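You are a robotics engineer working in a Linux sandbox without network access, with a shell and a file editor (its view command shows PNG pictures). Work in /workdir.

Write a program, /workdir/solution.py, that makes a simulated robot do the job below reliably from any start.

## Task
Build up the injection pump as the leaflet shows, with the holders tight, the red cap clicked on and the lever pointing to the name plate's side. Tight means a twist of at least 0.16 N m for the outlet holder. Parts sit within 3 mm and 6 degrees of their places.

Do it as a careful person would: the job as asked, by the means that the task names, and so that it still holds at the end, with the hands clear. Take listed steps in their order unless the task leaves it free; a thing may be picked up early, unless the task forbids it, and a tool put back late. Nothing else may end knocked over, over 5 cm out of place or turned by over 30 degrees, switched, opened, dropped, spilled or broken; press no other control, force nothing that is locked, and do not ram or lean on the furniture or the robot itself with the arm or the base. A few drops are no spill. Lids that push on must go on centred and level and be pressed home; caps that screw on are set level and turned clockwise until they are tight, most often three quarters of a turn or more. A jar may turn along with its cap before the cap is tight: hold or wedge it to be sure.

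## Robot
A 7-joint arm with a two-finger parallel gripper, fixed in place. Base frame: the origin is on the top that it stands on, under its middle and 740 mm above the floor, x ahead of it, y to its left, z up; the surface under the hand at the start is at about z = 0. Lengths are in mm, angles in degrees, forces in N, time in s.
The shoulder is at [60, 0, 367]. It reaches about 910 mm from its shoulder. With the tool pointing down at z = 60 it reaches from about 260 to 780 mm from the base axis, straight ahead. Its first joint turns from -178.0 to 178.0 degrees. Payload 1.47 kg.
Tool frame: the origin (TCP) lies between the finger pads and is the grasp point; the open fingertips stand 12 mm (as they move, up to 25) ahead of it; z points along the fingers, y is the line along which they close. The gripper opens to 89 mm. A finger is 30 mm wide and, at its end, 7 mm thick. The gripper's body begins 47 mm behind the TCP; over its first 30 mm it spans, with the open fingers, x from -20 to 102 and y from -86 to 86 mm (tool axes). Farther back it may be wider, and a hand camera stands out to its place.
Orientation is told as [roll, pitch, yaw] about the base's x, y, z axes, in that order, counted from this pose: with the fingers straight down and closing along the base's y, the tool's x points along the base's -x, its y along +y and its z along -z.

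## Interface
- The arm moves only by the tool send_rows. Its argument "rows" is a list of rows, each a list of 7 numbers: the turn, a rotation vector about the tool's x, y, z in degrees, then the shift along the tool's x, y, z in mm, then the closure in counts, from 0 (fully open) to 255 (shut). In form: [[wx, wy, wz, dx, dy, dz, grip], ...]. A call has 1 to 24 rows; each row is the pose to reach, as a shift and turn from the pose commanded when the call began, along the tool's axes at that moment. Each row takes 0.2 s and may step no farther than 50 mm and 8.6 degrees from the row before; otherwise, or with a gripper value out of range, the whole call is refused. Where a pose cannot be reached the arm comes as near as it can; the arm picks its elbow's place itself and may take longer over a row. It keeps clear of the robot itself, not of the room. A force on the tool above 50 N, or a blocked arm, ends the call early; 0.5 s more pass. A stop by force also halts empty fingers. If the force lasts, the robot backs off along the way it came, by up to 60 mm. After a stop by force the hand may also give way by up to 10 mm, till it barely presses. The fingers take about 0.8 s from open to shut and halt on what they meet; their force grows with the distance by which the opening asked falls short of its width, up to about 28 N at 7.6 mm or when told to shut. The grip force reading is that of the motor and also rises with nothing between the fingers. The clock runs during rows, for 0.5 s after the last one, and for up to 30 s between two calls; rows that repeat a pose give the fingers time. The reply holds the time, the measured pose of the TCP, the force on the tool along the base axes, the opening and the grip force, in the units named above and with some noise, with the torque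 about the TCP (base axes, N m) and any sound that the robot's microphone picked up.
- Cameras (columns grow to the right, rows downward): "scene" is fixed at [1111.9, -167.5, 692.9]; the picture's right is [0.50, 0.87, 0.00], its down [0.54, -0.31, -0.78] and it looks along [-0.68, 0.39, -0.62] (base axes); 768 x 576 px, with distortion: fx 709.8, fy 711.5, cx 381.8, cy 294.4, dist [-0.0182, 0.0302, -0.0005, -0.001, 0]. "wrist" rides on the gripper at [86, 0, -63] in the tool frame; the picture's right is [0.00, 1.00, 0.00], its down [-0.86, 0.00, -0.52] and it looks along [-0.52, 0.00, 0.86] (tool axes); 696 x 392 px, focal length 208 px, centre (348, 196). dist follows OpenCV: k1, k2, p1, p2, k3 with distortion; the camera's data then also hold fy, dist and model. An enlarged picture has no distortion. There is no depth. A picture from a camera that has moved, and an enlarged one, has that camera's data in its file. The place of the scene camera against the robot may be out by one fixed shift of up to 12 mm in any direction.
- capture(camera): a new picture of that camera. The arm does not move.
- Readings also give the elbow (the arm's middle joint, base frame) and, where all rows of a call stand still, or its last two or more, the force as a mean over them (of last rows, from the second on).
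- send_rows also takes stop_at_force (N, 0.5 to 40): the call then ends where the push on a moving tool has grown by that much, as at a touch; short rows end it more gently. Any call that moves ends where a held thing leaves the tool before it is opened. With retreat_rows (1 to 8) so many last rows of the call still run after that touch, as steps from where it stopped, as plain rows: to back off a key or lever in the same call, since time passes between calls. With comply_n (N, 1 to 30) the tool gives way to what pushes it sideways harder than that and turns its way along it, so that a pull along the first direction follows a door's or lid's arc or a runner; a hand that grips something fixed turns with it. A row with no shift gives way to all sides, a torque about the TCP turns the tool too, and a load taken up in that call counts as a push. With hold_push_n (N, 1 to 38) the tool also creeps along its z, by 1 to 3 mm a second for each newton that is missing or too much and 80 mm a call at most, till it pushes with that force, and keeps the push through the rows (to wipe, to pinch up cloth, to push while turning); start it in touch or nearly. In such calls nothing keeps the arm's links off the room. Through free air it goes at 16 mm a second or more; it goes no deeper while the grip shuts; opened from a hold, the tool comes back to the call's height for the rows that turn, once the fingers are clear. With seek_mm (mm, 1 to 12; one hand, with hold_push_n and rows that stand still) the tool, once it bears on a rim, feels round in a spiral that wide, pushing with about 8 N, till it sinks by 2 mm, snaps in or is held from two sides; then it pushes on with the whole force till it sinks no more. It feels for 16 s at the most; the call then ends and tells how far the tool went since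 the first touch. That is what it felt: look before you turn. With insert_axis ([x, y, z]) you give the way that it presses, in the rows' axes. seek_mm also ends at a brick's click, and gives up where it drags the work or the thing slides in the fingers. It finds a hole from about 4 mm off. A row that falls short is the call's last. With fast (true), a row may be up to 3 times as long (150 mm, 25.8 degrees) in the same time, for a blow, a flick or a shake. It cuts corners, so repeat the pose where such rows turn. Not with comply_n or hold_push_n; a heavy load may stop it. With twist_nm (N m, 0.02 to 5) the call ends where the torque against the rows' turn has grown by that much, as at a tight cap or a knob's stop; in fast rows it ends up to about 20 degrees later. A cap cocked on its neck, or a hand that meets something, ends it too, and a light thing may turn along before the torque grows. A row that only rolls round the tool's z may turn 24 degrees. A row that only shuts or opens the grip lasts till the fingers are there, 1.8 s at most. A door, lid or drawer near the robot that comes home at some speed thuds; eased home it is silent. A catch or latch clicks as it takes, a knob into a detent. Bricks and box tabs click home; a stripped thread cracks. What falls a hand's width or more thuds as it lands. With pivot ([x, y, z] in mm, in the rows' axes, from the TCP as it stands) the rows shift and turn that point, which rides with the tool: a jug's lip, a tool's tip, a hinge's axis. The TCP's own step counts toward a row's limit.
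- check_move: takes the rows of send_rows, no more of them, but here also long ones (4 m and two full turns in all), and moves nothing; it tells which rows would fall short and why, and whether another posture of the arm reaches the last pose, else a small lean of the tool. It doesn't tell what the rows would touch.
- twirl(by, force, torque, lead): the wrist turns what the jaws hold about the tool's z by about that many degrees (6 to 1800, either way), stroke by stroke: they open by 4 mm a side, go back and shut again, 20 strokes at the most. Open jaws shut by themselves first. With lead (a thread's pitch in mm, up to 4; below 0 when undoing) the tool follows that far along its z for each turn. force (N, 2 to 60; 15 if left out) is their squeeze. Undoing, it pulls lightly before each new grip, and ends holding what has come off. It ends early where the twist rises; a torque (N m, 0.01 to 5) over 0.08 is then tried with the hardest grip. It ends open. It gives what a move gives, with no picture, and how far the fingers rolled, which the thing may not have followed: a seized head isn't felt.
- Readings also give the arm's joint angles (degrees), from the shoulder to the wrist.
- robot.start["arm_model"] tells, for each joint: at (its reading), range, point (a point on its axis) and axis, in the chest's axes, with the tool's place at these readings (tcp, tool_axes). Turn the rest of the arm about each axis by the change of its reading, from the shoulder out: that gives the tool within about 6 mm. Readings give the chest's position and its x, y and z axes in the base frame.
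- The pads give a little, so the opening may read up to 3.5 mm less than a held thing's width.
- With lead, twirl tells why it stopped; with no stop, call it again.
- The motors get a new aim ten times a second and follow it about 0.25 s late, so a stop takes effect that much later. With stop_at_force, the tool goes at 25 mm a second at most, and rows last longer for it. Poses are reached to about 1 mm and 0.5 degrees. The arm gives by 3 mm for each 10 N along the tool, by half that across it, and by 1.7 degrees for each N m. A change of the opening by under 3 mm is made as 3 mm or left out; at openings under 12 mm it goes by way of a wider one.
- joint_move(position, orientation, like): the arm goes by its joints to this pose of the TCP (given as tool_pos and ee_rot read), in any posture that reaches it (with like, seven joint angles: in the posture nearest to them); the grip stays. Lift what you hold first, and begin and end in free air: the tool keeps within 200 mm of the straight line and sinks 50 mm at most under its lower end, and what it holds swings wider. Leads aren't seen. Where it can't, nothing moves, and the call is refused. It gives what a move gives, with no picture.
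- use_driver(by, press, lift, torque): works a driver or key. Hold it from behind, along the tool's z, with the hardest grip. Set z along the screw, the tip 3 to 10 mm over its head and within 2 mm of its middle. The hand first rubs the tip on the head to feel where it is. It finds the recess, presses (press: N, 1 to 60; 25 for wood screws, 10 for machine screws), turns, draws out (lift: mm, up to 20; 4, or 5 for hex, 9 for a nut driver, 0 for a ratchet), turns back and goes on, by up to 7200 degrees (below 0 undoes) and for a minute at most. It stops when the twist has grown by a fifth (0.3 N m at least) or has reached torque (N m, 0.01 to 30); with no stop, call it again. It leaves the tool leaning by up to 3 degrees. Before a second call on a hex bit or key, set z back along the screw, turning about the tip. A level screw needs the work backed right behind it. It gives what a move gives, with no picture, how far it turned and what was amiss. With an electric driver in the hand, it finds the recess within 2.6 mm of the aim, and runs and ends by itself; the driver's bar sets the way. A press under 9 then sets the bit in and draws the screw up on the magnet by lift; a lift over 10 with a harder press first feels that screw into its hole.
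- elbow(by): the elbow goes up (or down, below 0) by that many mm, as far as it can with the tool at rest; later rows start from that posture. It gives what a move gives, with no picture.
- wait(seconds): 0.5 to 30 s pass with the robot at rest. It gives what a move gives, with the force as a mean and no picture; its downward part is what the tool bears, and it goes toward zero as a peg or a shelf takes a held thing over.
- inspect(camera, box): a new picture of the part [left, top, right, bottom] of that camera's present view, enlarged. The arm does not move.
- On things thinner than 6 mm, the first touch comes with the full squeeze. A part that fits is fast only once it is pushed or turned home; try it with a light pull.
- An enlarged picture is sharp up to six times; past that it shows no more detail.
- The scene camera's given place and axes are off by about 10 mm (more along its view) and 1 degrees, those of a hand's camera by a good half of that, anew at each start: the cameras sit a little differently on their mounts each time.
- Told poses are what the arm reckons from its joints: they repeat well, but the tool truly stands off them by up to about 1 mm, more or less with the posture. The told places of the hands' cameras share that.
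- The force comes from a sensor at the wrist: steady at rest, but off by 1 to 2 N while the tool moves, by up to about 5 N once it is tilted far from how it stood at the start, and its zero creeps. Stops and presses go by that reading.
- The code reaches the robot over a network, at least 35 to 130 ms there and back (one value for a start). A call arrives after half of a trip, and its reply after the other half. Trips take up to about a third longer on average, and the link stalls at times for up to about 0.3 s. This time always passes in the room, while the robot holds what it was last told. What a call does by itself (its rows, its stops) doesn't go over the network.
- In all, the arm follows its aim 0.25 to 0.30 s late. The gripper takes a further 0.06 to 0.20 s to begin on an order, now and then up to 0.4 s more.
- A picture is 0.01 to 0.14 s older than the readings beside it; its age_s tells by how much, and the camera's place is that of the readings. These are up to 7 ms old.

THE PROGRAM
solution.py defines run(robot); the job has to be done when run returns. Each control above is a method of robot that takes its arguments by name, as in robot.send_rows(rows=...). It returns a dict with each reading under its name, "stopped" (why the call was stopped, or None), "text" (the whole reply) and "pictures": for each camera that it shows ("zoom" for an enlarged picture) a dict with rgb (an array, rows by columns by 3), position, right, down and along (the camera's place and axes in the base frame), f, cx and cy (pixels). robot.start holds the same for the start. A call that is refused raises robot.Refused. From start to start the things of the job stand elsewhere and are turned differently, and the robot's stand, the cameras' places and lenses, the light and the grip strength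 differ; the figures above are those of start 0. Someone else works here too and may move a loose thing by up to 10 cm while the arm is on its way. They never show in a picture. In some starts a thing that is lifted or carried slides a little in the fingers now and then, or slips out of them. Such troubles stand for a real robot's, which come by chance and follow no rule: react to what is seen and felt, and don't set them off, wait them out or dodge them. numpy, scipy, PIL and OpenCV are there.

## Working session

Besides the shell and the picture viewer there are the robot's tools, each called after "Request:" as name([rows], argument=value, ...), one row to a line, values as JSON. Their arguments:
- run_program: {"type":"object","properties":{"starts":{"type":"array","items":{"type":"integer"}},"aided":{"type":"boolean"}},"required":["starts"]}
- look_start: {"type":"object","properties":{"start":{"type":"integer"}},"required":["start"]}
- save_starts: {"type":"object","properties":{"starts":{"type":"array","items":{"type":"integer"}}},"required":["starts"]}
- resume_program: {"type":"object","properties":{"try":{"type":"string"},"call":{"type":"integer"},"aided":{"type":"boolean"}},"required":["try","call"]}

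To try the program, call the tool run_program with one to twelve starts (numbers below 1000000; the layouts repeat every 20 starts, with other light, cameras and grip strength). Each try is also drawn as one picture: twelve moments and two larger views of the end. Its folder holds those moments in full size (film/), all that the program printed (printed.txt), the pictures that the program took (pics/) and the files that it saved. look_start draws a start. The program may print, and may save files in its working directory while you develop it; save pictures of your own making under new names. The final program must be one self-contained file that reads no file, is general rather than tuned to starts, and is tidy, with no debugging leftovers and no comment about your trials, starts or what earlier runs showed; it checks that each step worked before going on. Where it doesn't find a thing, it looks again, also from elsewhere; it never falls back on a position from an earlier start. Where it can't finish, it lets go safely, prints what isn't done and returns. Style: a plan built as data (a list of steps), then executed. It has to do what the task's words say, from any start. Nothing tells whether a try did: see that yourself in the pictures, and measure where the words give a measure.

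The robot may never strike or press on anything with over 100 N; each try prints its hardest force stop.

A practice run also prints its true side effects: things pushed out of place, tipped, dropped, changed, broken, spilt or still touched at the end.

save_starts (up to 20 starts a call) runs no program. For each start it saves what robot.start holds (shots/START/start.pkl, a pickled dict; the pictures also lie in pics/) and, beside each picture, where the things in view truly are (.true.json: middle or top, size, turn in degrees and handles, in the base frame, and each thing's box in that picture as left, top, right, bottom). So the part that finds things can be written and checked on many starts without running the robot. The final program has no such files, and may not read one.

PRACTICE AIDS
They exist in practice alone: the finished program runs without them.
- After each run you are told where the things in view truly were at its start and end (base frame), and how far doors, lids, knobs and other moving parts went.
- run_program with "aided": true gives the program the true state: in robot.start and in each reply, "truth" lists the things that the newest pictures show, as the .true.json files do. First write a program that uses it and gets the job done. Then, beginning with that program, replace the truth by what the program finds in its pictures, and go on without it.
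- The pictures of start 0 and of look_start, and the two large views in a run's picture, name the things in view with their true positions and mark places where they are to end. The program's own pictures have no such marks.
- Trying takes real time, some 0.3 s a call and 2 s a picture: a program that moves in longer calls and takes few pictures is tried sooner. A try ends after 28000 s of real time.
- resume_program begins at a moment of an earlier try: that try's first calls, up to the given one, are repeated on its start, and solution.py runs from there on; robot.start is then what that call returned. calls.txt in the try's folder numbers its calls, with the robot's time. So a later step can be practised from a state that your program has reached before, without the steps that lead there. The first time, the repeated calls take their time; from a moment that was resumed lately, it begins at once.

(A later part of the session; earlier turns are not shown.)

View /workdir/my/a.png

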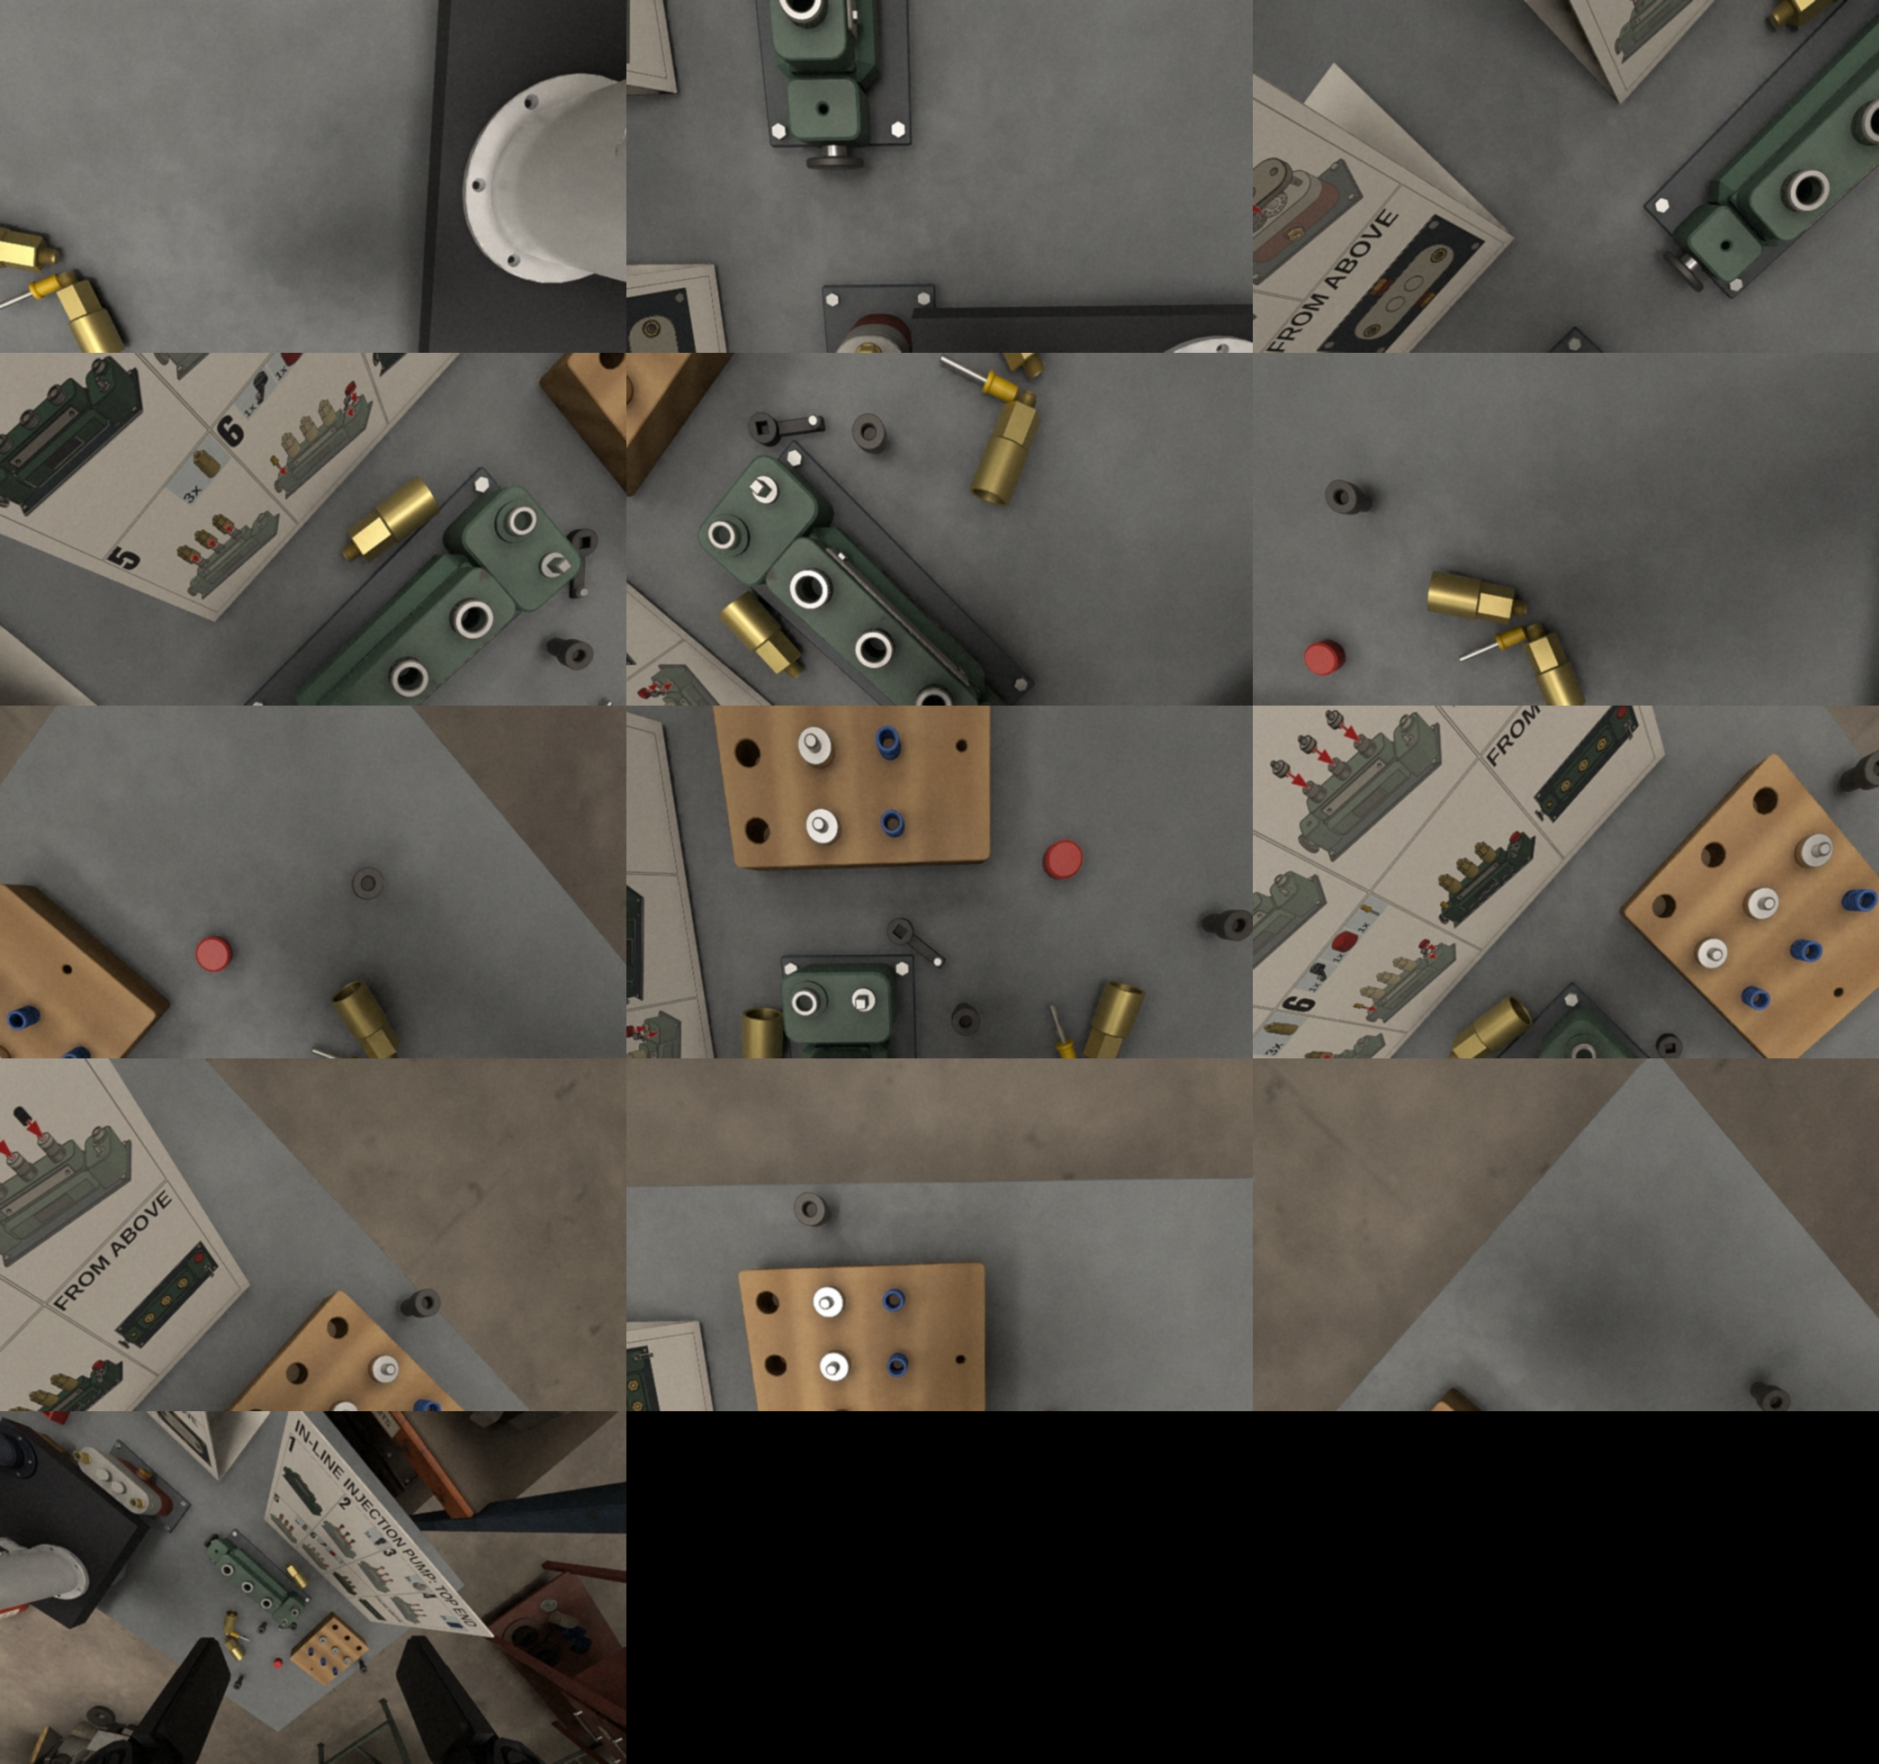

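```bash
cd /workdir; ls; wc -l src/*.py; cat src/a_geometry.py src/b_vision.py
```

```text
base.py
dev.py
exp.py
exp_head.py
meas.py
mock.py
mont.py
my
pics
rec.py
rev.py
runs
shots
solution.py
src
start0
t1.py
t10.py
t11.py
t12.py
t13.py
t14.py
t15.py
t2.py
t3.py
t4.py
t5.py
t6.py
t7.py
t8.py
t9.py
  230 src/a_geometry.py
  130 src/b_vision.py
  266 src/c_arm.py
   16 src/d_models.py
   87 src/e_camera.py
   70 src/g_bench.py
  799 total
"""Builds up the in-line injection pump as its leaflet shows.

Every thing is a solid model. The models' edges are matched to pictures of the
wrist camera to find, measure and check the parts, and the same models keep the
hand and the arm clear of the room. Lengths are in mm, angles in degrees, and a
pose is a 4 x 4 matrix in the robot's base frame.
"""
from dataclasses import dataclass, field
from functools import lru_cache

import cv2
import numpy as np
from numpy.linalg import inv, norm
from scipy.optimize import least_squares
from scipy.spatial.transform import Rotation

UP = np.array([0.0, 0.0, 1.0])
FINGERS_DOWN = np.diag([-1.0, 1.0, -1.0, 1.0])


class Trouble(Exception):
    """A step did not work out; it may be tried again."""


# ------------------------------------------------------------------ poses

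def shift(x=0.0, y=0.0, z=0.0):
    pose = np.eye(4)
    pose[:3, 3] = x, y, z
    return pose


def turn(axes, degrees):
    pose = np.eye(4)
    pose[:3, :3] = Rotation.from_euler(axes, degrees, degrees=True).as_matrix()
    return pose


def twist(six):
    """The pose for a shift (first three numbers) and a rotation vector."""
    pose = shift(*six[:3])
    pose[:3, :3] = Rotation.from_rotvec(six[3:], degrees=True).as_matrix()
    return pose


def between(start, end):
    """The shift and rotation vector from one pose to another, in the first one's axes."""
    step = inv(start) @ end
    return np.r_[step[:3, 3], Rotation.from_matrix(step[:3, :3]).as_rotvec(degrees=True)]


def moved(poses, by):
    poses = np.array(poses)
    poses[..., :3, 3] += by
    return poses


def carry(poses, points):
    """Points as they stand after one pose, or after each of many."""
    return points @ poses[..., :3, :3].swapaxes(-1, -2) + poses[..., None, :3, 3]


def unit(vectors):
    return vectors / (norm(vectors, axis=-1, keepdims=True) + 1e-12)


def angle(a, b):
    return np.degrees(np.arccos(np.clip(np.sum(unit(a) * unit(b), -1), -1, 1)))


def grid(*axes):
    return np.stack(np.meshgrid(*axes, indexing="ij"), -1).reshape(-1, len(axes)).astype(float)


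def spaced(low, high, spacing):
    return np.linspace(low, high, int(np.ceil(abs(high - low) / spacing)) + 1)


# ----------------------------------------------------------------- solids

class Box:
    """A box along the axes. Only exact pieces are used to measure a pose."""

    def __init__(self, x, y, z, exact=False):
        self.low, self.high = np.sort(np.array([x, y, z], float)).T
        self.exact = exact

    def distance(self, points):
        out = np.maximum(self.low - points, points - self.high)
        return norm(np.maximum(out, 0), axis=-1) + np.minimum(out.max(-1), 0)

    def surface(self, spacing):
        points = grid(*(spaced(a, b, spacing) for a, b in zip(self.low, self.high)))
        return points[self.distance(points) > -1e-6]

    def edges(self, eye, spacing):
        for axis in range(3):
            values = list(zip(self.low, self.high))
            ticks = spaced(*values[axis], spacing)
            values[axis] = (ticks[1:] + ticks[:-1]) / 2
            points = grid(*values)
            yield points, np.tile(np.eye(3)[axis], (len(points), 1))


class Lathe:
    """An outline of (radius, height) pairs, turned about an upright axis."""
    CELL = 0.1

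    def __init__(self, outline, at=(0, 0), exact=True):
        self.outline = np.array(outline, float)
        self.foot = np.array([*at, 0.0])
        self.exact = exact
        radius, bottom, top = self.outline[:, 0].max(), self.outline[:, 1].min(), self.outline[:, 1].max()
        self.low = self.foot + (-radius, -radius, bottom)
        self.high = self.foot + (radius, radius, top)
        self.corner = np.array([0, bottom - 1])
        self.last_cell = np.round(np.array([radius + 1, top - bottom + 2]) / self.CELL)
        inside = np.zeros(self.last_cell[::-1].astype(int) + 1, np.uint8)
        cv2.fillPoly(inside, [np.round((self.outline - self.corner) / self.CELL).astype(np.int32)], 1)
        self.field = self.CELL * (cv2.distanceTransform(1 - inside, cv2.DIST_L2, 5)
                                  - cv2.distanceTransform(inside, cv2.DIST_L2, 5) + inside)

    def distance(self, points):
        x, y, z = np.moveaxis(points - self.foot, -1, 0)
        wanted = (np.stack([np.hypot(x, y), z], -1) - self.corner) / self.CELL
        cell = np.clip(wanted, 0, self.last_cell)
        index = (cell + 0.5).astype(int)
        value, beyond = self.field[index[..., 1], index[..., 0]], norm(wanted - cell, axis=-1) * self.CELL
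        return np.where(beyond > 0, np.hypot(np.maximum(value - 1, 0), beyond + 1), value)

    def ring(self, radius, height, spacing):
        turns = spaced(0, 2 * np.pi, min(spacing / max(radius, 0.1), 0.6))[1:] + 0.03
        out = np.c_[np.cos(turns), np.sin(turns), 0 * turns]
        return self.foot + radius * out + height * UP, np.cross(UP, out)

    def surface(self, spacing):
        return np.vstack([self.ring(*(a + share * (b - a)), spacing)[0]
                          for a, b in zip(self.outline, self.outline[1:])
                          for share in spaced(0, 1, spacing / norm(b - a))[1:]])

    def edges(self, eye, spacing):
        x, y, _ = eye - self.foot
        for radius, height in self.outline:
            if radius:
                yield self.ring(radius, height, spacing)
        for (radius, bottom), (other, top) in zip(self.outline, self.outline[1:]):
            if radius == other and top - bottom > 2.5 and np.hypot(x, y) > radius:
                heights = spaced(bottom + 0.5, top - 0.5, spacing)
                for side in (-1, 1):
                    limb = np.arctan2(y, x) + side * np.arccos(radius / np.hypot(x, y))
                    yield (self.foot + grid([radius * np.cos(limb)], [radius * np.sin(limb)], heights),
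                           np.tile(UP, (len(heights), 1)))


def cylinder(radius, bottom, top, at=(0, 0), exact=False):
    return Lathe([(0, bottom), (radius, bottom), (radius, top), (0, top)], at, exact)


class Shape:
    """A union of boxes and lathed pieces."""
    FAR = 30.0

    def __init__(self, *pieces):
        self.pieces = pieces
        self.low = np.min([piece.low for piece in pieces], 0)
        self.high = np.max([piece.high for piece in pieces], 0)
        self.middle = (self.low + self.high) / 2
        self.radius = norm(self.high - self.low) / 2
        self.corners = grid(*zip(self.low, self.high))

    def distance(self, points, far=FAR):
        """Signed distances of a list of points, capped at far."""
        result = np.full(len(points), far)
        for piece in self.pieces:
            near = within(points, piece.low - far, piece.high + far)
            result[near] = np.minimum(result[near], piece.distance(points[near]))
        return result

    @lru_cache(maxsize=None)
    def surface(self, spacing=5.0):
        return np.vstack([piece.surface(spacing) for piece in self.pieces])

    def edges(self, eye, spacing, exact):
        """The edge points that show from the eye, and the edges' directions there."""
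        found = [edge for piece in self.pieces if piece.exact or not exact for edge in piece.edges(eye, spacing)]
        points, along = (np.vstack(column) for column in zip(*found))
        shown = ~hidden(points, eye, [Thing(self, np.eye(4))], min(2 * self.radius, 120))
        return points[shown], along[shown]


def within(points, low, high):
    """The numbers of the points that lie in a box."""
    index = np.flatnonzero((points[:, 2] < high[2]) & (points[:, 2] > low[2]))
    for axis in (0, 1):
        values = points[index, axis]
        index = index[(values > low[axis]) & (values < high[axis])]
    return index


@dataclass(eq=False)
class Thing:
    shape: Shape
    pose: np.ndarray
    kind: object = None

    @property
    def middle(self):
        return carry(self.pose, self.shape.middle[None])[0]


def distance(things, points, far=Shape.FAR):
    """For points in an array of any form, the distance to the nearest thing."""
    flat = points.reshape(-1, 3)
    result = np.full(len(flat), far)
    for thing in things:
        corners = carry(thing.pose, thing.shape.corners)
        near = within(flat, corners.min(0) - far, corners.max(0) + far)
        if len(near):
            local = carry(inv(thing.pose), flat[near])
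            result[near] = np.minimum(result[near], thing.shape.distance(local, far))
    return result.reshape(points.shape[:-1])


def hidden(points, eye, things, reach):
    """Which points have one of the things on their way to the eye."""
    steps = np.r_[0.4, 0.9, 1.6, 2.6, np.arange(4, max(reach, 5), 3.0)]
    rays = points[:, None] + steps[:, None] * unit(eye - points)[:, None]
    return (distance(things, rays, far=0.5) < -0.15).any(1)


# ----------------------------------------------------------------- vision

class View:
    """A picture and the pose of its camera (x right, y down, z along)."""

    def __init__(self, picture, pose):
        self.pose, self.eye, self.focal = pose, pose[:3, 3], picture["f"]
        self.centre = np.array([picture["cx"], picture["cy"]]) - 0.5
        self.image = cv2.GaussianBlur(picture["rgb"].astype(np.float32), (0, 0), 0.8)
        self.size = np.array(self.image.shape[1::-1])

    def project(self, points):
        local = (points - self.eye) @ self.pose[:3, :3]
        return self.focal * local[..., :2] / np.maximum(local[..., 2:], 1) + self.centre

    def scale(self, point):
        """Pixels to the mm at a point."""
        return self.focal / max((point - self.eye) @ self.pose[:3, 2], 1)

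    def shows(self, points, border=3):
        pixels = self.project(points)
        return ((pixels > border) & (pixels < self.size - border)).all(-1)

    def onto(self, pixels, point, normal=UP):
        """Where the rays of pixels meet a plane."""
        rays = np.insert((pixels - self.centre) / self.focal, 2, 1, -1) @ self.pose[:3, :3].T
        return self.eye + rays * ((point - self.eye) @ normal / (rays @ normal))[..., None]

    def outline(self, shape, pose, spacing, exact):
        """A shape's visible edge points in its own axes, their pixels, and the edges' normals there."""
        points, along = shape.edges(carry(inv(pose), self.eye[None])[0], spacing, exact)
        pixels = self.project(carry(pose, points))
        tangents = unit(self.project(carry(pose, points + 0.05 * along)) - pixels)
        return points, pixels, tangents[:, ::-1] * (1, -1)

    def edges_across(self, pixels, normals, reach):
        """How far along each normal the nearest clear edge lies, and whether there is one."""
        steps = np.arange(-int(reach) - 2, int(reach) + 3)
        profile = 0
        for aside in (-1.5, 0, 1.5):
            at = pixels[:, None] + steps[:, None] * normals[:, None] + aside * (normals[:, None, ::-1] * (1, -1))
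            profile = profile + cv2.remap(self.image, at.astype(np.float32), None, cv2.INTER_LINEAR,
                                          borderMode=cv2.BORDER_REPLICATE) / 3
        slope = norm(profile[:, 2:] - profile[:, :-2], axis=2) / 2
        before, here, after = slope[:, :-2], slope[:, 1:-1], slope[:, 2:]
        peaks = np.where((here >= before) & (here >= after), here * np.exp(-(steps[2:-2] / reach) ** 2), 0)
        best = np.arange(len(pixels)), peaks.argmax(1)
        between_pixels = 0.5 * (before - after) / np.minimum(before - 2 * here + after, -1e-6)
        return steps[2:-2][best[1]] + between_pixels[best], peaks[best] > 1.5


def edge_directions(patch):
    """For each pixel, the doubled angle of the edge there as a vector that grows to 1 with its contrast."""
    dx, dy = (cv2.Sobel(patch, cv2.CV_32F, *order, scale=1 / 8) for order in ((1, 0), (0, 1)))
    xx, yy, xy = (dx * dx).sum(2), (dy * dy).sum(2), (dx * dy).sum(2)
    return np.dstack([xx - yy, 2 * xy]) / (xx + yy + 9)[..., None]


def search(view, shape, poses, reach, cell, paint=None, normal=UP):
    """Slides the shape in each of the poses along a plane; gives the best score and the pose with it.

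    The score tells how well the edges agree and, with paint, how much of the shape has that colour.
    """
    middle = Thing(shape, poses[0]).middle
    zoom = 1 / (cell * view.scale(middle))
    inner, slack = int(1.3 * shape.radius / cell) + 3, int(reach / cell) + 1
    anchor = view.project(middle)
    warp = np.c_[zoom * np.eye(2), inner + slack - zoom * anchor]
    size = (2 * (inner + slack) + 1,) * 2
    patch = cv2.warpAffine(cv2.GaussianBlur(view.image, (0, 0), 0.7 / zoom), warp, size,
                           borderMode=cv2.BORDER_REPLICATE)
    maps = np.dstack([edge_directions(patch), paint(patch) if paint else np.zeros(size)]).astype(np.float32)
    maps *= cv2.warpAffine(np.ones(view.image.shape[:2], np.float32), warp, size)[..., None]
    best = -1, poses[0]
    for pose in poses:
        _, pixels, normals = view.outline(shape, pose, 2 * cell, exact=False)
        body = view.project(carry(pose, shape.surface())) if paint else anchor[None]
        template = np.zeros((2 * inner + 1, 2 * inner + 1, 3), np.float32)
        doubled = np.c_[normals[:, 0] ** 2 - normals[:, 1] ** 2, 2 * normals.prod(1), np.zeros(len(normals))]
        for at, weights in ((pixels, doubled), (body, np.tile([0, 0, 0.5], (len(body), 1)))):
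            column, row = np.clip(np.round(zoom * (at - anchor)).astype(int) + inner, 0, 2 * inner).T
            np.add.at(template, (row, column), weights / len(at))
        _, score, _, place = cv2.minMaxLoc(cv2.matchTemplate(maps, template, cv2.TM_CCORR))
        if score > best[0]:
            spot = Thing(shape, pose).middle
            found = view.onto(view.project(spot) + (np.array(place) - slack) / zoom, spot, normal)
            best = score, moved(pose, found - spot)
    return best


def about_middle(shape, pose, changes, axes=np.eye(4)):
    """The pose after each of the changes, which act along the given axes at the shape's middle."""
    frame = moved(axes, Thing(shape, pose).middle - axes[:3, 3])
    return np.array([frame @ change @ inv(frame) @ pose for change in changes])


def refine(views, shape, pose, leeway, covers=(), axes=np.eye(4), reaches=(1.5, 0.9, 0.5, 0.3)):
    """Fits a pose to the pictures' edges; gives the share of the shape's edges that were found, and the pose.

    Leeway tells how far the pose may be off: three shifts and three turns along the given axes.
    """
    prior = np.diag(np.array(leeway, float) ** -2)
    change, fitted, share = np.zeros(6), pose, 0.0
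    for reach in reaches:
        nudged = about_middle(shape, pose, [twist(change + 0.01 * nudge) for nudge in np.eye(6)], axes)
        rows = []
        for view in views:
            scale = view.scale(Thing(shape, pose).middle)
            points, pixels, normals = view.outline(shape, fitted, max(1.2, 3 / scale), exact=True)
            shown = np.flatnonzero(view.shows(carry(fitted, points)))
            depth = min(view.focal / scale - 40, 200)
            shown = shown[~hidden(carry(fitted, points[shown]), view.eye, covers, depth)]
            if len(shown):
                points, pixels, normals = points[shown], pixels[shown], normals[shown]
                offsets, found = view.edges_across(pixels, normals, max(1.5, reach * scale))
                slopes = ((view.project(carry(nudged, points)) - pixels) * normals).sum(-1).T / 0.01
                rows.append(np.c_[np.c_[slopes, offsets] / max(0.4, reach * scale / 3), found])
        if sum(map(len, rows)) < 20:
            return 0.0, pose
        rows = np.vstack(rows)
        slopes, offsets, found, step = rows[:, :6], rows[:, 6], rows[:, 7], np.zeros(6)
        for _ in range(8):
            weighted = slopes.T * found / (1 + (offsets - slopes @ step) ** 2) * min(1, 40 / len(rows))
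            step = np.linalg.solve(weighted @ slopes + prior, weighted @ offsets - prior @ change)
        change = change + step
        fitted = about_middle(shape, pose, [twist(change)], axes)[0]
        share = float(np.mean(found * (abs(offsets - slopes @ step) < 2)))
    return share, fitted
```

```bash
cd /workdir; cat src/c_arm.py src/d_models.py
```

```text
# ---------------------------------------------------------- hand and arm

FULL_OPENING = 88.9
PAD_HALF_WIDTH, PAD_LENGTH = 15.0, 38.0
STAND = Thing(Shape(Box((-150, 125), (-125, 225), (70, 102)), cylinder(112, 0, 70),
                    cylinder(66, 100, 430, (60, 0)), cylinder(32, 100, 500, (-115, 180))), np.eye(4))


def fingertip(opening):
    """How far the fingertips stand ahead of the TCP; they swing on a linkage."""
    return np.sqrt(55 ** 2 - (opening / 2 - 9) ** 2) - 29.7


@lru_cache(maxsize=None)
def hand(opening):
    """The gripper with its camera in the tool's axes, fingers first."""
    half, tip = opening / 2, fingertip(opening)
    finger = [(15, half, half + 7, tip - 14, tip), (15, half, half + 12, tip - 38, tip - 14),
              (14, half, half + 22, tip - 48, tip - 34), (12, half, half + 36, tip - 62, tip - 46),
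              (12, 20, 54 + 0.42 * opening, -88, tip - 56)]
    return Shape(*(Box((-x, x), (side * inner, side * outer), (back, front))
                   for x, inner, outer, back, front in finger for side in (-1, 1)),
                 Box((-22, 22), (-52, 52), (-77, -47)), Box((-38, 38), (-52, 52), (-150, -77)),
                 Box((-60, -30), (-19, 19), (-130, -88)), Box((72, 108), (-20, 20), (-100, -58)),
                 Box((30, 85), (-10, 10), (-145, -90)), Box((-40, 40), (-60, 60), (-180, -150)))


@lru_cache(maxsize=None)
def hand_points(opening):
    """Points on the hand, and the room that each needs; only the fingers' ends may come close."""
    pieces = hand(opening).pieces
    ends = np.vstack([piece.surface(5) for piece in pieces[:4]])
    rest = np.vstack([piece.surface(13) for piece in pieces[4:]])
    return np.vstack([ends, rest]), np.r_[np.zeros(len(ends)), np.full(len(rest), 3.0)]


def told_pose(reading):
    return shift(*reading["tool_pos"]) @ turn("xyz", reading["ee_rot"]) @ FINGERS_DOWN


class Kinematics:
    """The arm's joints, for many postures at once."""
    MARGINS = np.array([12, 12, 60, 10, 15, 28, 16])

    def __init__(self, start):
        model = start["arm_model"]
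        chest = shift(*start["chest position"])
        chest[:3, :3] = np.transpose(start["chest axes"])
        self.home = np.array(model["at"], float)
        self.low, self.high = np.transpose(model["range"]) + np.array([self.MARGINS, -self.MARGINS])
        self.points = carry(chest, np.array(model["point"], float))
        self.axes = unit(np.array(model["axis"]) @ chest[:3, :3].T)
        self.tool = told_pose(start)

    def forward(self, postures):
        """The tool's poses, and each joint's point and axis."""
        pose = np.tile(np.eye(4), (len(postures), 1, 1))
        points, axes = [], []
        for point, axis, change in zip(self.points, self.axes, np.radians(postures - self.home).T):
            points.append(pose[:, :3] @ np.r_[point, 1])
            axes.append(pose[:, :3, :3] @ axis)
            cross = np.zeros((4, 4))
            cross[:3] = np.c_[np.cross(np.eye(3), axis), np.cross(point, axis)]
            change = change[:, None, None]
            pose = pose @ (np.eye(4) + np.sin(change) * cross + (1 - np.cos(change)) * (cross @ cross))
        return pose @ self.tool, np.stack(points, 1), np.stack(axes, 1)

    def solve(self, poses, postures, rounds=30):
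        """From given postures to ones that reach the poses, elbow up; also tells which are usable."""
        postures = np.array(postures, float)
        for round_ in range(rounds):
            tool, points, axes = self.forward(postures)
            spin = Rotation.from_matrix(poses[:, :3, :3] @ tool[:, :3, :3].swapaxes(1, 2)).as_rotvec()
            error = np.c_[(poses[:, :3, 3] - tool[:, :3, 3]) / 300, spin]
            jacobian = np.concatenate([np.cross(axes, tool[:, None, :3, 3] - points) / 300, axes], 2)
            wish = np.zeros_like(postures)
            if round_ < rounds - 5:
                wish[:, 2] = -0.15 * postures[:, 2]
                wish = np.radians(wish + 1.5 * (np.clip(postures, self.low + 14, self.high - 14) - postures))
            rest = error - np.einsum("nj,njk->nk", wish, jacobian)
            damped = jacobian.swapaxes(1, 2) @ jacobian + 2e-3 * np.eye(6)
            step = np.degrees(wish + (jacobian @ np.linalg.solve(damped, rest[..., None]))[..., 0])
            postures += step / np.maximum(1, abs(step).max(1, keepdims=True) / 25)
        allowed = ((postures >= self.low) & (postures <= self.high)).all(1)
        return postures, allowed & (norm(error, axis=1) < 1e-3)

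    def seeds(self, poses):
        """For each pose, postures to start solving from: the arm toward it, the wrist wound every way."""
        wrist = poses[:, :3] @ (0, 0, -240, 1) - self.points[0]
        wrists = grid([-80, 0, 80], [-120, 0, 120])
        seeds = np.tile([0.0, 15, 0, 110, 0, 55, 0], (len(poses), len(wrists), 1))
        seeds[..., 0] = np.degrees(np.arctan2(wrist[:, 1], wrist[:, 0]))[:, None]
        seeds[..., [4, 6]] = wrists
        return seeds

    def balls(self, postures):
        """The tool's poses, and centres of balls that fill the forearm and the wrist."""
        tool, points, axes = self.forward(postures)
        forearm = [points[:, 5] - back * axes[:, 4] for back in range(0, 350, 40)]
        motor = [points[:, 5] + side * axes[:, 5] for side in (-40, 40)]
        flange = [points[:, 6] - back * axes[:, 6] for back in (30, 65, 100)]
        return tool, np.stack(forearm + motor + flange, 1)


class Arm:
    """The robot's controls, with moves planned round the things in the room."""
    LINK_RADIUS = 55.0
    WIDE_GAP, NARROW_GAP = 14.0, 4.0

    def __init__(self, robot, obstacles):
        self.robot, self.obstacles = robot, obstacles
        self.reading = robot.start
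        self.kinematics = Kinematics(robot.start)
        self.opening = FULL_OPENING
        self.held = None
        self.at_rest = True

    @property
    def pose(self):
        return told_pose(self.reading)

    @property
    def posture(self):
        return np.array(self.reading["joint angles"], float)

    @property
    def width(self):
        return round(self.reading["grip_width"])

    def call(self, control, **arguments):
        self.reading = getattr(self.robot, control)(**arguments)
        self.at_rest = control == "wait"
        return self.reading

    def rest(self):
        if not self.at_rest:
            self.call("wait", seconds=0.5)

    def send(self, steps, **options):
        closure = float(np.clip(255 * (1 - self.opening / FULL_OPENING), 0, 255))
        return self.call("send_rows", rows=[[*map(float, np.roll(step, 3)), closure] for step in steps], **options)

    def grip(self, opening):
        self.opening = opening
        return self.send([np.zeros(6)] * 2)["grip_width"]

    def line(self, target, stride=20.0, **options):
        """Moves straight to a pose; tells whether a force or a limit cut the move short."""
        way = between(self.pose, target)
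        count = int(np.clip(np.ceil(max(norm(way[:3]) / stride, norm(way[3:]) / 5)), 1, 23))
        steps = [way * min(1, (number + 1) / count) for number in range(count + 1)]
        return bool(self.send(steps, **options)["stopped"])

    def trim(self, target):
        """Takes out what is left of the way to a pose, in free air."""
        for _ in range(4):
            way = between(self.pose, target)
            if norm(way[:3]) < 0.3 and norm(way[3:]) < 0.2:
                break
            self.line(target)

    def room(self, tools, opening, obstacles):
        """For each pose of the tool, the gap between the hand and the obstacles."""
        points, needs = hand_points(opening)
        return np.concatenate([(distance(obstacles, carry(tools[first:first + 100], points)) - needs).min(1)
                               for first in range(0, len(tools), 100)])

    def link_room(self, postures):
        """For each posture, the gap between the arm's links and the room."""
        balls = self.kinematics.balls(postures)[1]
        gaps = distance(self.obstacles(), balls, self.LINK_RADIUS + Shape.FAR)
        return np.minimum(gaps, balls[..., 2]).min(1) - self.LINK_RADIUS

    def body_room(self, postures):
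        """For each posture, the gap that the arm, the hand and its load keep from the room."""
        tools = self.kinematics.forward(postures)[0]
        points, needs = hand_points(self.width)
        if self.held:
            load = carry(self.held.pose, self.held.shape.surface())
            points, needs = np.vstack([points, load]), np.r_[needs, np.zeros(len(load))]
        points = carry(tools, points)
        gaps = np.minimum(distance(self.obstacles(), points), points[..., 2]) - needs
        return np.minimum(gaps.min(1), self.link_room(postures))

    def postures_for(self, poses, then=()):
        """For each pose the best posture and its cost, infinite where there is none.

        From that posture the arm can go on through the poses listed in then.
        """
        seeds = self.kinematics.seeds(poses)
        count = seeds.shape[1]
        postures, usable = self.kinematics.solve(np.repeat(poses, count, 0), seeds.reshape(-1, 7))
        onward = postures.copy()
        for later in (poses, *then):
            live = np.flatnonzero(usable)
            if len(live):
                reached, good = self.kinematics.solve(later[live // count], onward[live], 12)
                usable[live] = good & (abs(reached - onward[live]).max(1) < 45) & (self.link_room(reached) > 10)
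                onward[live] = reached
        cost = norm((postures - self.posture) * [2, 2, 2, 2, 1, 1, 0.5], axis=1) + abs(postures[:, 2])
        cost = np.where(usable, cost, np.inf).reshape(-1, count)
        return postures.reshape(-1, count, 7)[np.arange(len(poses)), cost.argmin(1)], cost.min(1)

    def raised(self, posture, rise):
        """A posture with the tool higher, and nearer to the base where it would be out of reach."""
        tool = self.kinematics.forward(posture[None])[0][0]
        inward = unit((self.kinematics.points[0] - tool[:3, 3]) * (1, 1, 0))
        poses = np.array([moved(tool, rise * (UP + share * inward)) for share in (0, 0.3, 0.8, -0.5)])
        postures, usable = self.kinematics.solve(poses, np.tile(posture, (len(poses), 1)), 15)
        return postures[usable][0] if usable.any() else posture

    def leg_room(self, start, end, ends):
        """The smallest gap on a leg; a route may leave and reach a tight spot without being faulted for it."""
        postures = np.linspace(start, end, int(norm((end - start) * [12, 12, 8, 9, 5, 5, 3]) / 14) + 2)
        from_ends = norm(postures[:, None] - ends, axis=-1)
        allowance = np.maximum(self.WIDE_GAP + 1.5 - self.body_room(ends) - 2 * from_ends, 0).max(1)
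        return (self.body_room(postures) + allowance).min()

    def routes(self, goal):
        """Lists of postures that lead to the goal, the more direct ones first."""
        start = self.posture
        yield [goal]
        for rise in (50, 110, 190, 290):
            above_start, above_goal = self.raised(start, rise), self.raised(goal, rise)
            yield [self.raised((start + goal) / 2, rise), goal]
            yield [above_start, goal]
            yield [above_goal, goal]
            yield [above_start, above_goal, goal]
            yield [above_start, self.raised((above_start + above_goal) / 2, rise), above_goal, goal]

    def swing(self, start, end, target=None):
        """Goes by the joints, in halves where the tool would stray far from a straight line."""
        tools = self.kinematics.forward(np.linspace(start, end, 9))[0]
        places = tools[:, :3, 3]
        strays = norm(places - np.linspace(places[0], places[-1], 9), axis=1).max() > 110
        if strays or places[:, 2].min() < places[[0, -1], 2].min() - 30 or abs(end - start).max() > 160:
            self.swing(start, (start + end) / 2)
            return self.swing((start + end) / 2, end, target)
        target = tools[-1] if target is None else target
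        angles = Rotation.from_matrix((target @ FINGERS_DOWN)[:3, :3]).as_euler("xyz", degrees=True)
        reply = self.call("joint_move", position=target[:3, 3].tolist(), orientation=angles.tolist(), like=end.tolist())
        if reply["stopped"]:
            raise Trouble(f"the arm was stopped on its way: {reply['stopped']}")

    def travel(self, target, posture):
        """Takes the tool through free air to a pose, in the given posture; tells whether there was a way."""
        ends = np.array([self.posture, posture])
        best, best_gap = None, self.NARROW_GAP
        for route in self.routes(posture):
            legs = list(zip([ends[0]] + route, route))
            gap = min(self.leg_room(*leg, ends) for leg in legs)
            if gap > best_gap + 1:
                best, best_gap = legs, gap
            if gap >= self.WIDE_GAP:
                break
        if best is None:
            return False
        try:
            for start, end in best[:-1]:
                self.swing(start, end)
            self.swing(*best[-1], target)
        except self.robot.Refused:
            return False
        return True


# ---------------------------------------------------------------- the pump
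# Pump axes: the origin is on the bench under the middle port, x points to the
# governor's end, and the name plate is on the side of -y.

PORTS = [(-58, 0), (0, 0), (58, 0)]
NECK, SHAFT, DIPSTICK_HOLE = (128, 20), (128, -22), (-112, 0)
PUMP = Shape(
    Box((-130, 154), (-57, 57), (0, 6)), Box((-84, 92), (-35, 35), (6, 55)), Box((-87, 87), (-23, 23), (55, 94)),
    Box((-76, 76), (-28, -23), (60, 88)), Box((92, 150), (-41, 41), (6, 66)), Box((-132, -90), (-24, 24), (6, 66)),
    Box((-146, -132), (-24, 24), (10, 58)),
    *(cylinder(5.5, 6, 11, (x, y)) for x in (-120.5, 143.5) for y in (-47, 47)),
    *(Lathe([(0, 94), (13.5, 94), (13.5, 104.8), (12.3, 106), (9.25, 106), (8.25, 105), (0, 105)], port)
      for port in PORTS),
    Lathe([(0, 66), (14.5, 66), (14.5, 70.6), (10, 70.6), (10, 79.8), (8.8, 81), (6.4, 81), (0, 76)], NECK),
    cylinder(9, 66, 71, SHAFT, exact=True), Box((124, 132), (-26, -18), (71, 85.7), exact=True),
    Lathe([(0, 65), (4.87, 66), (0, 66)], DIPSTICK_HOLE))
```

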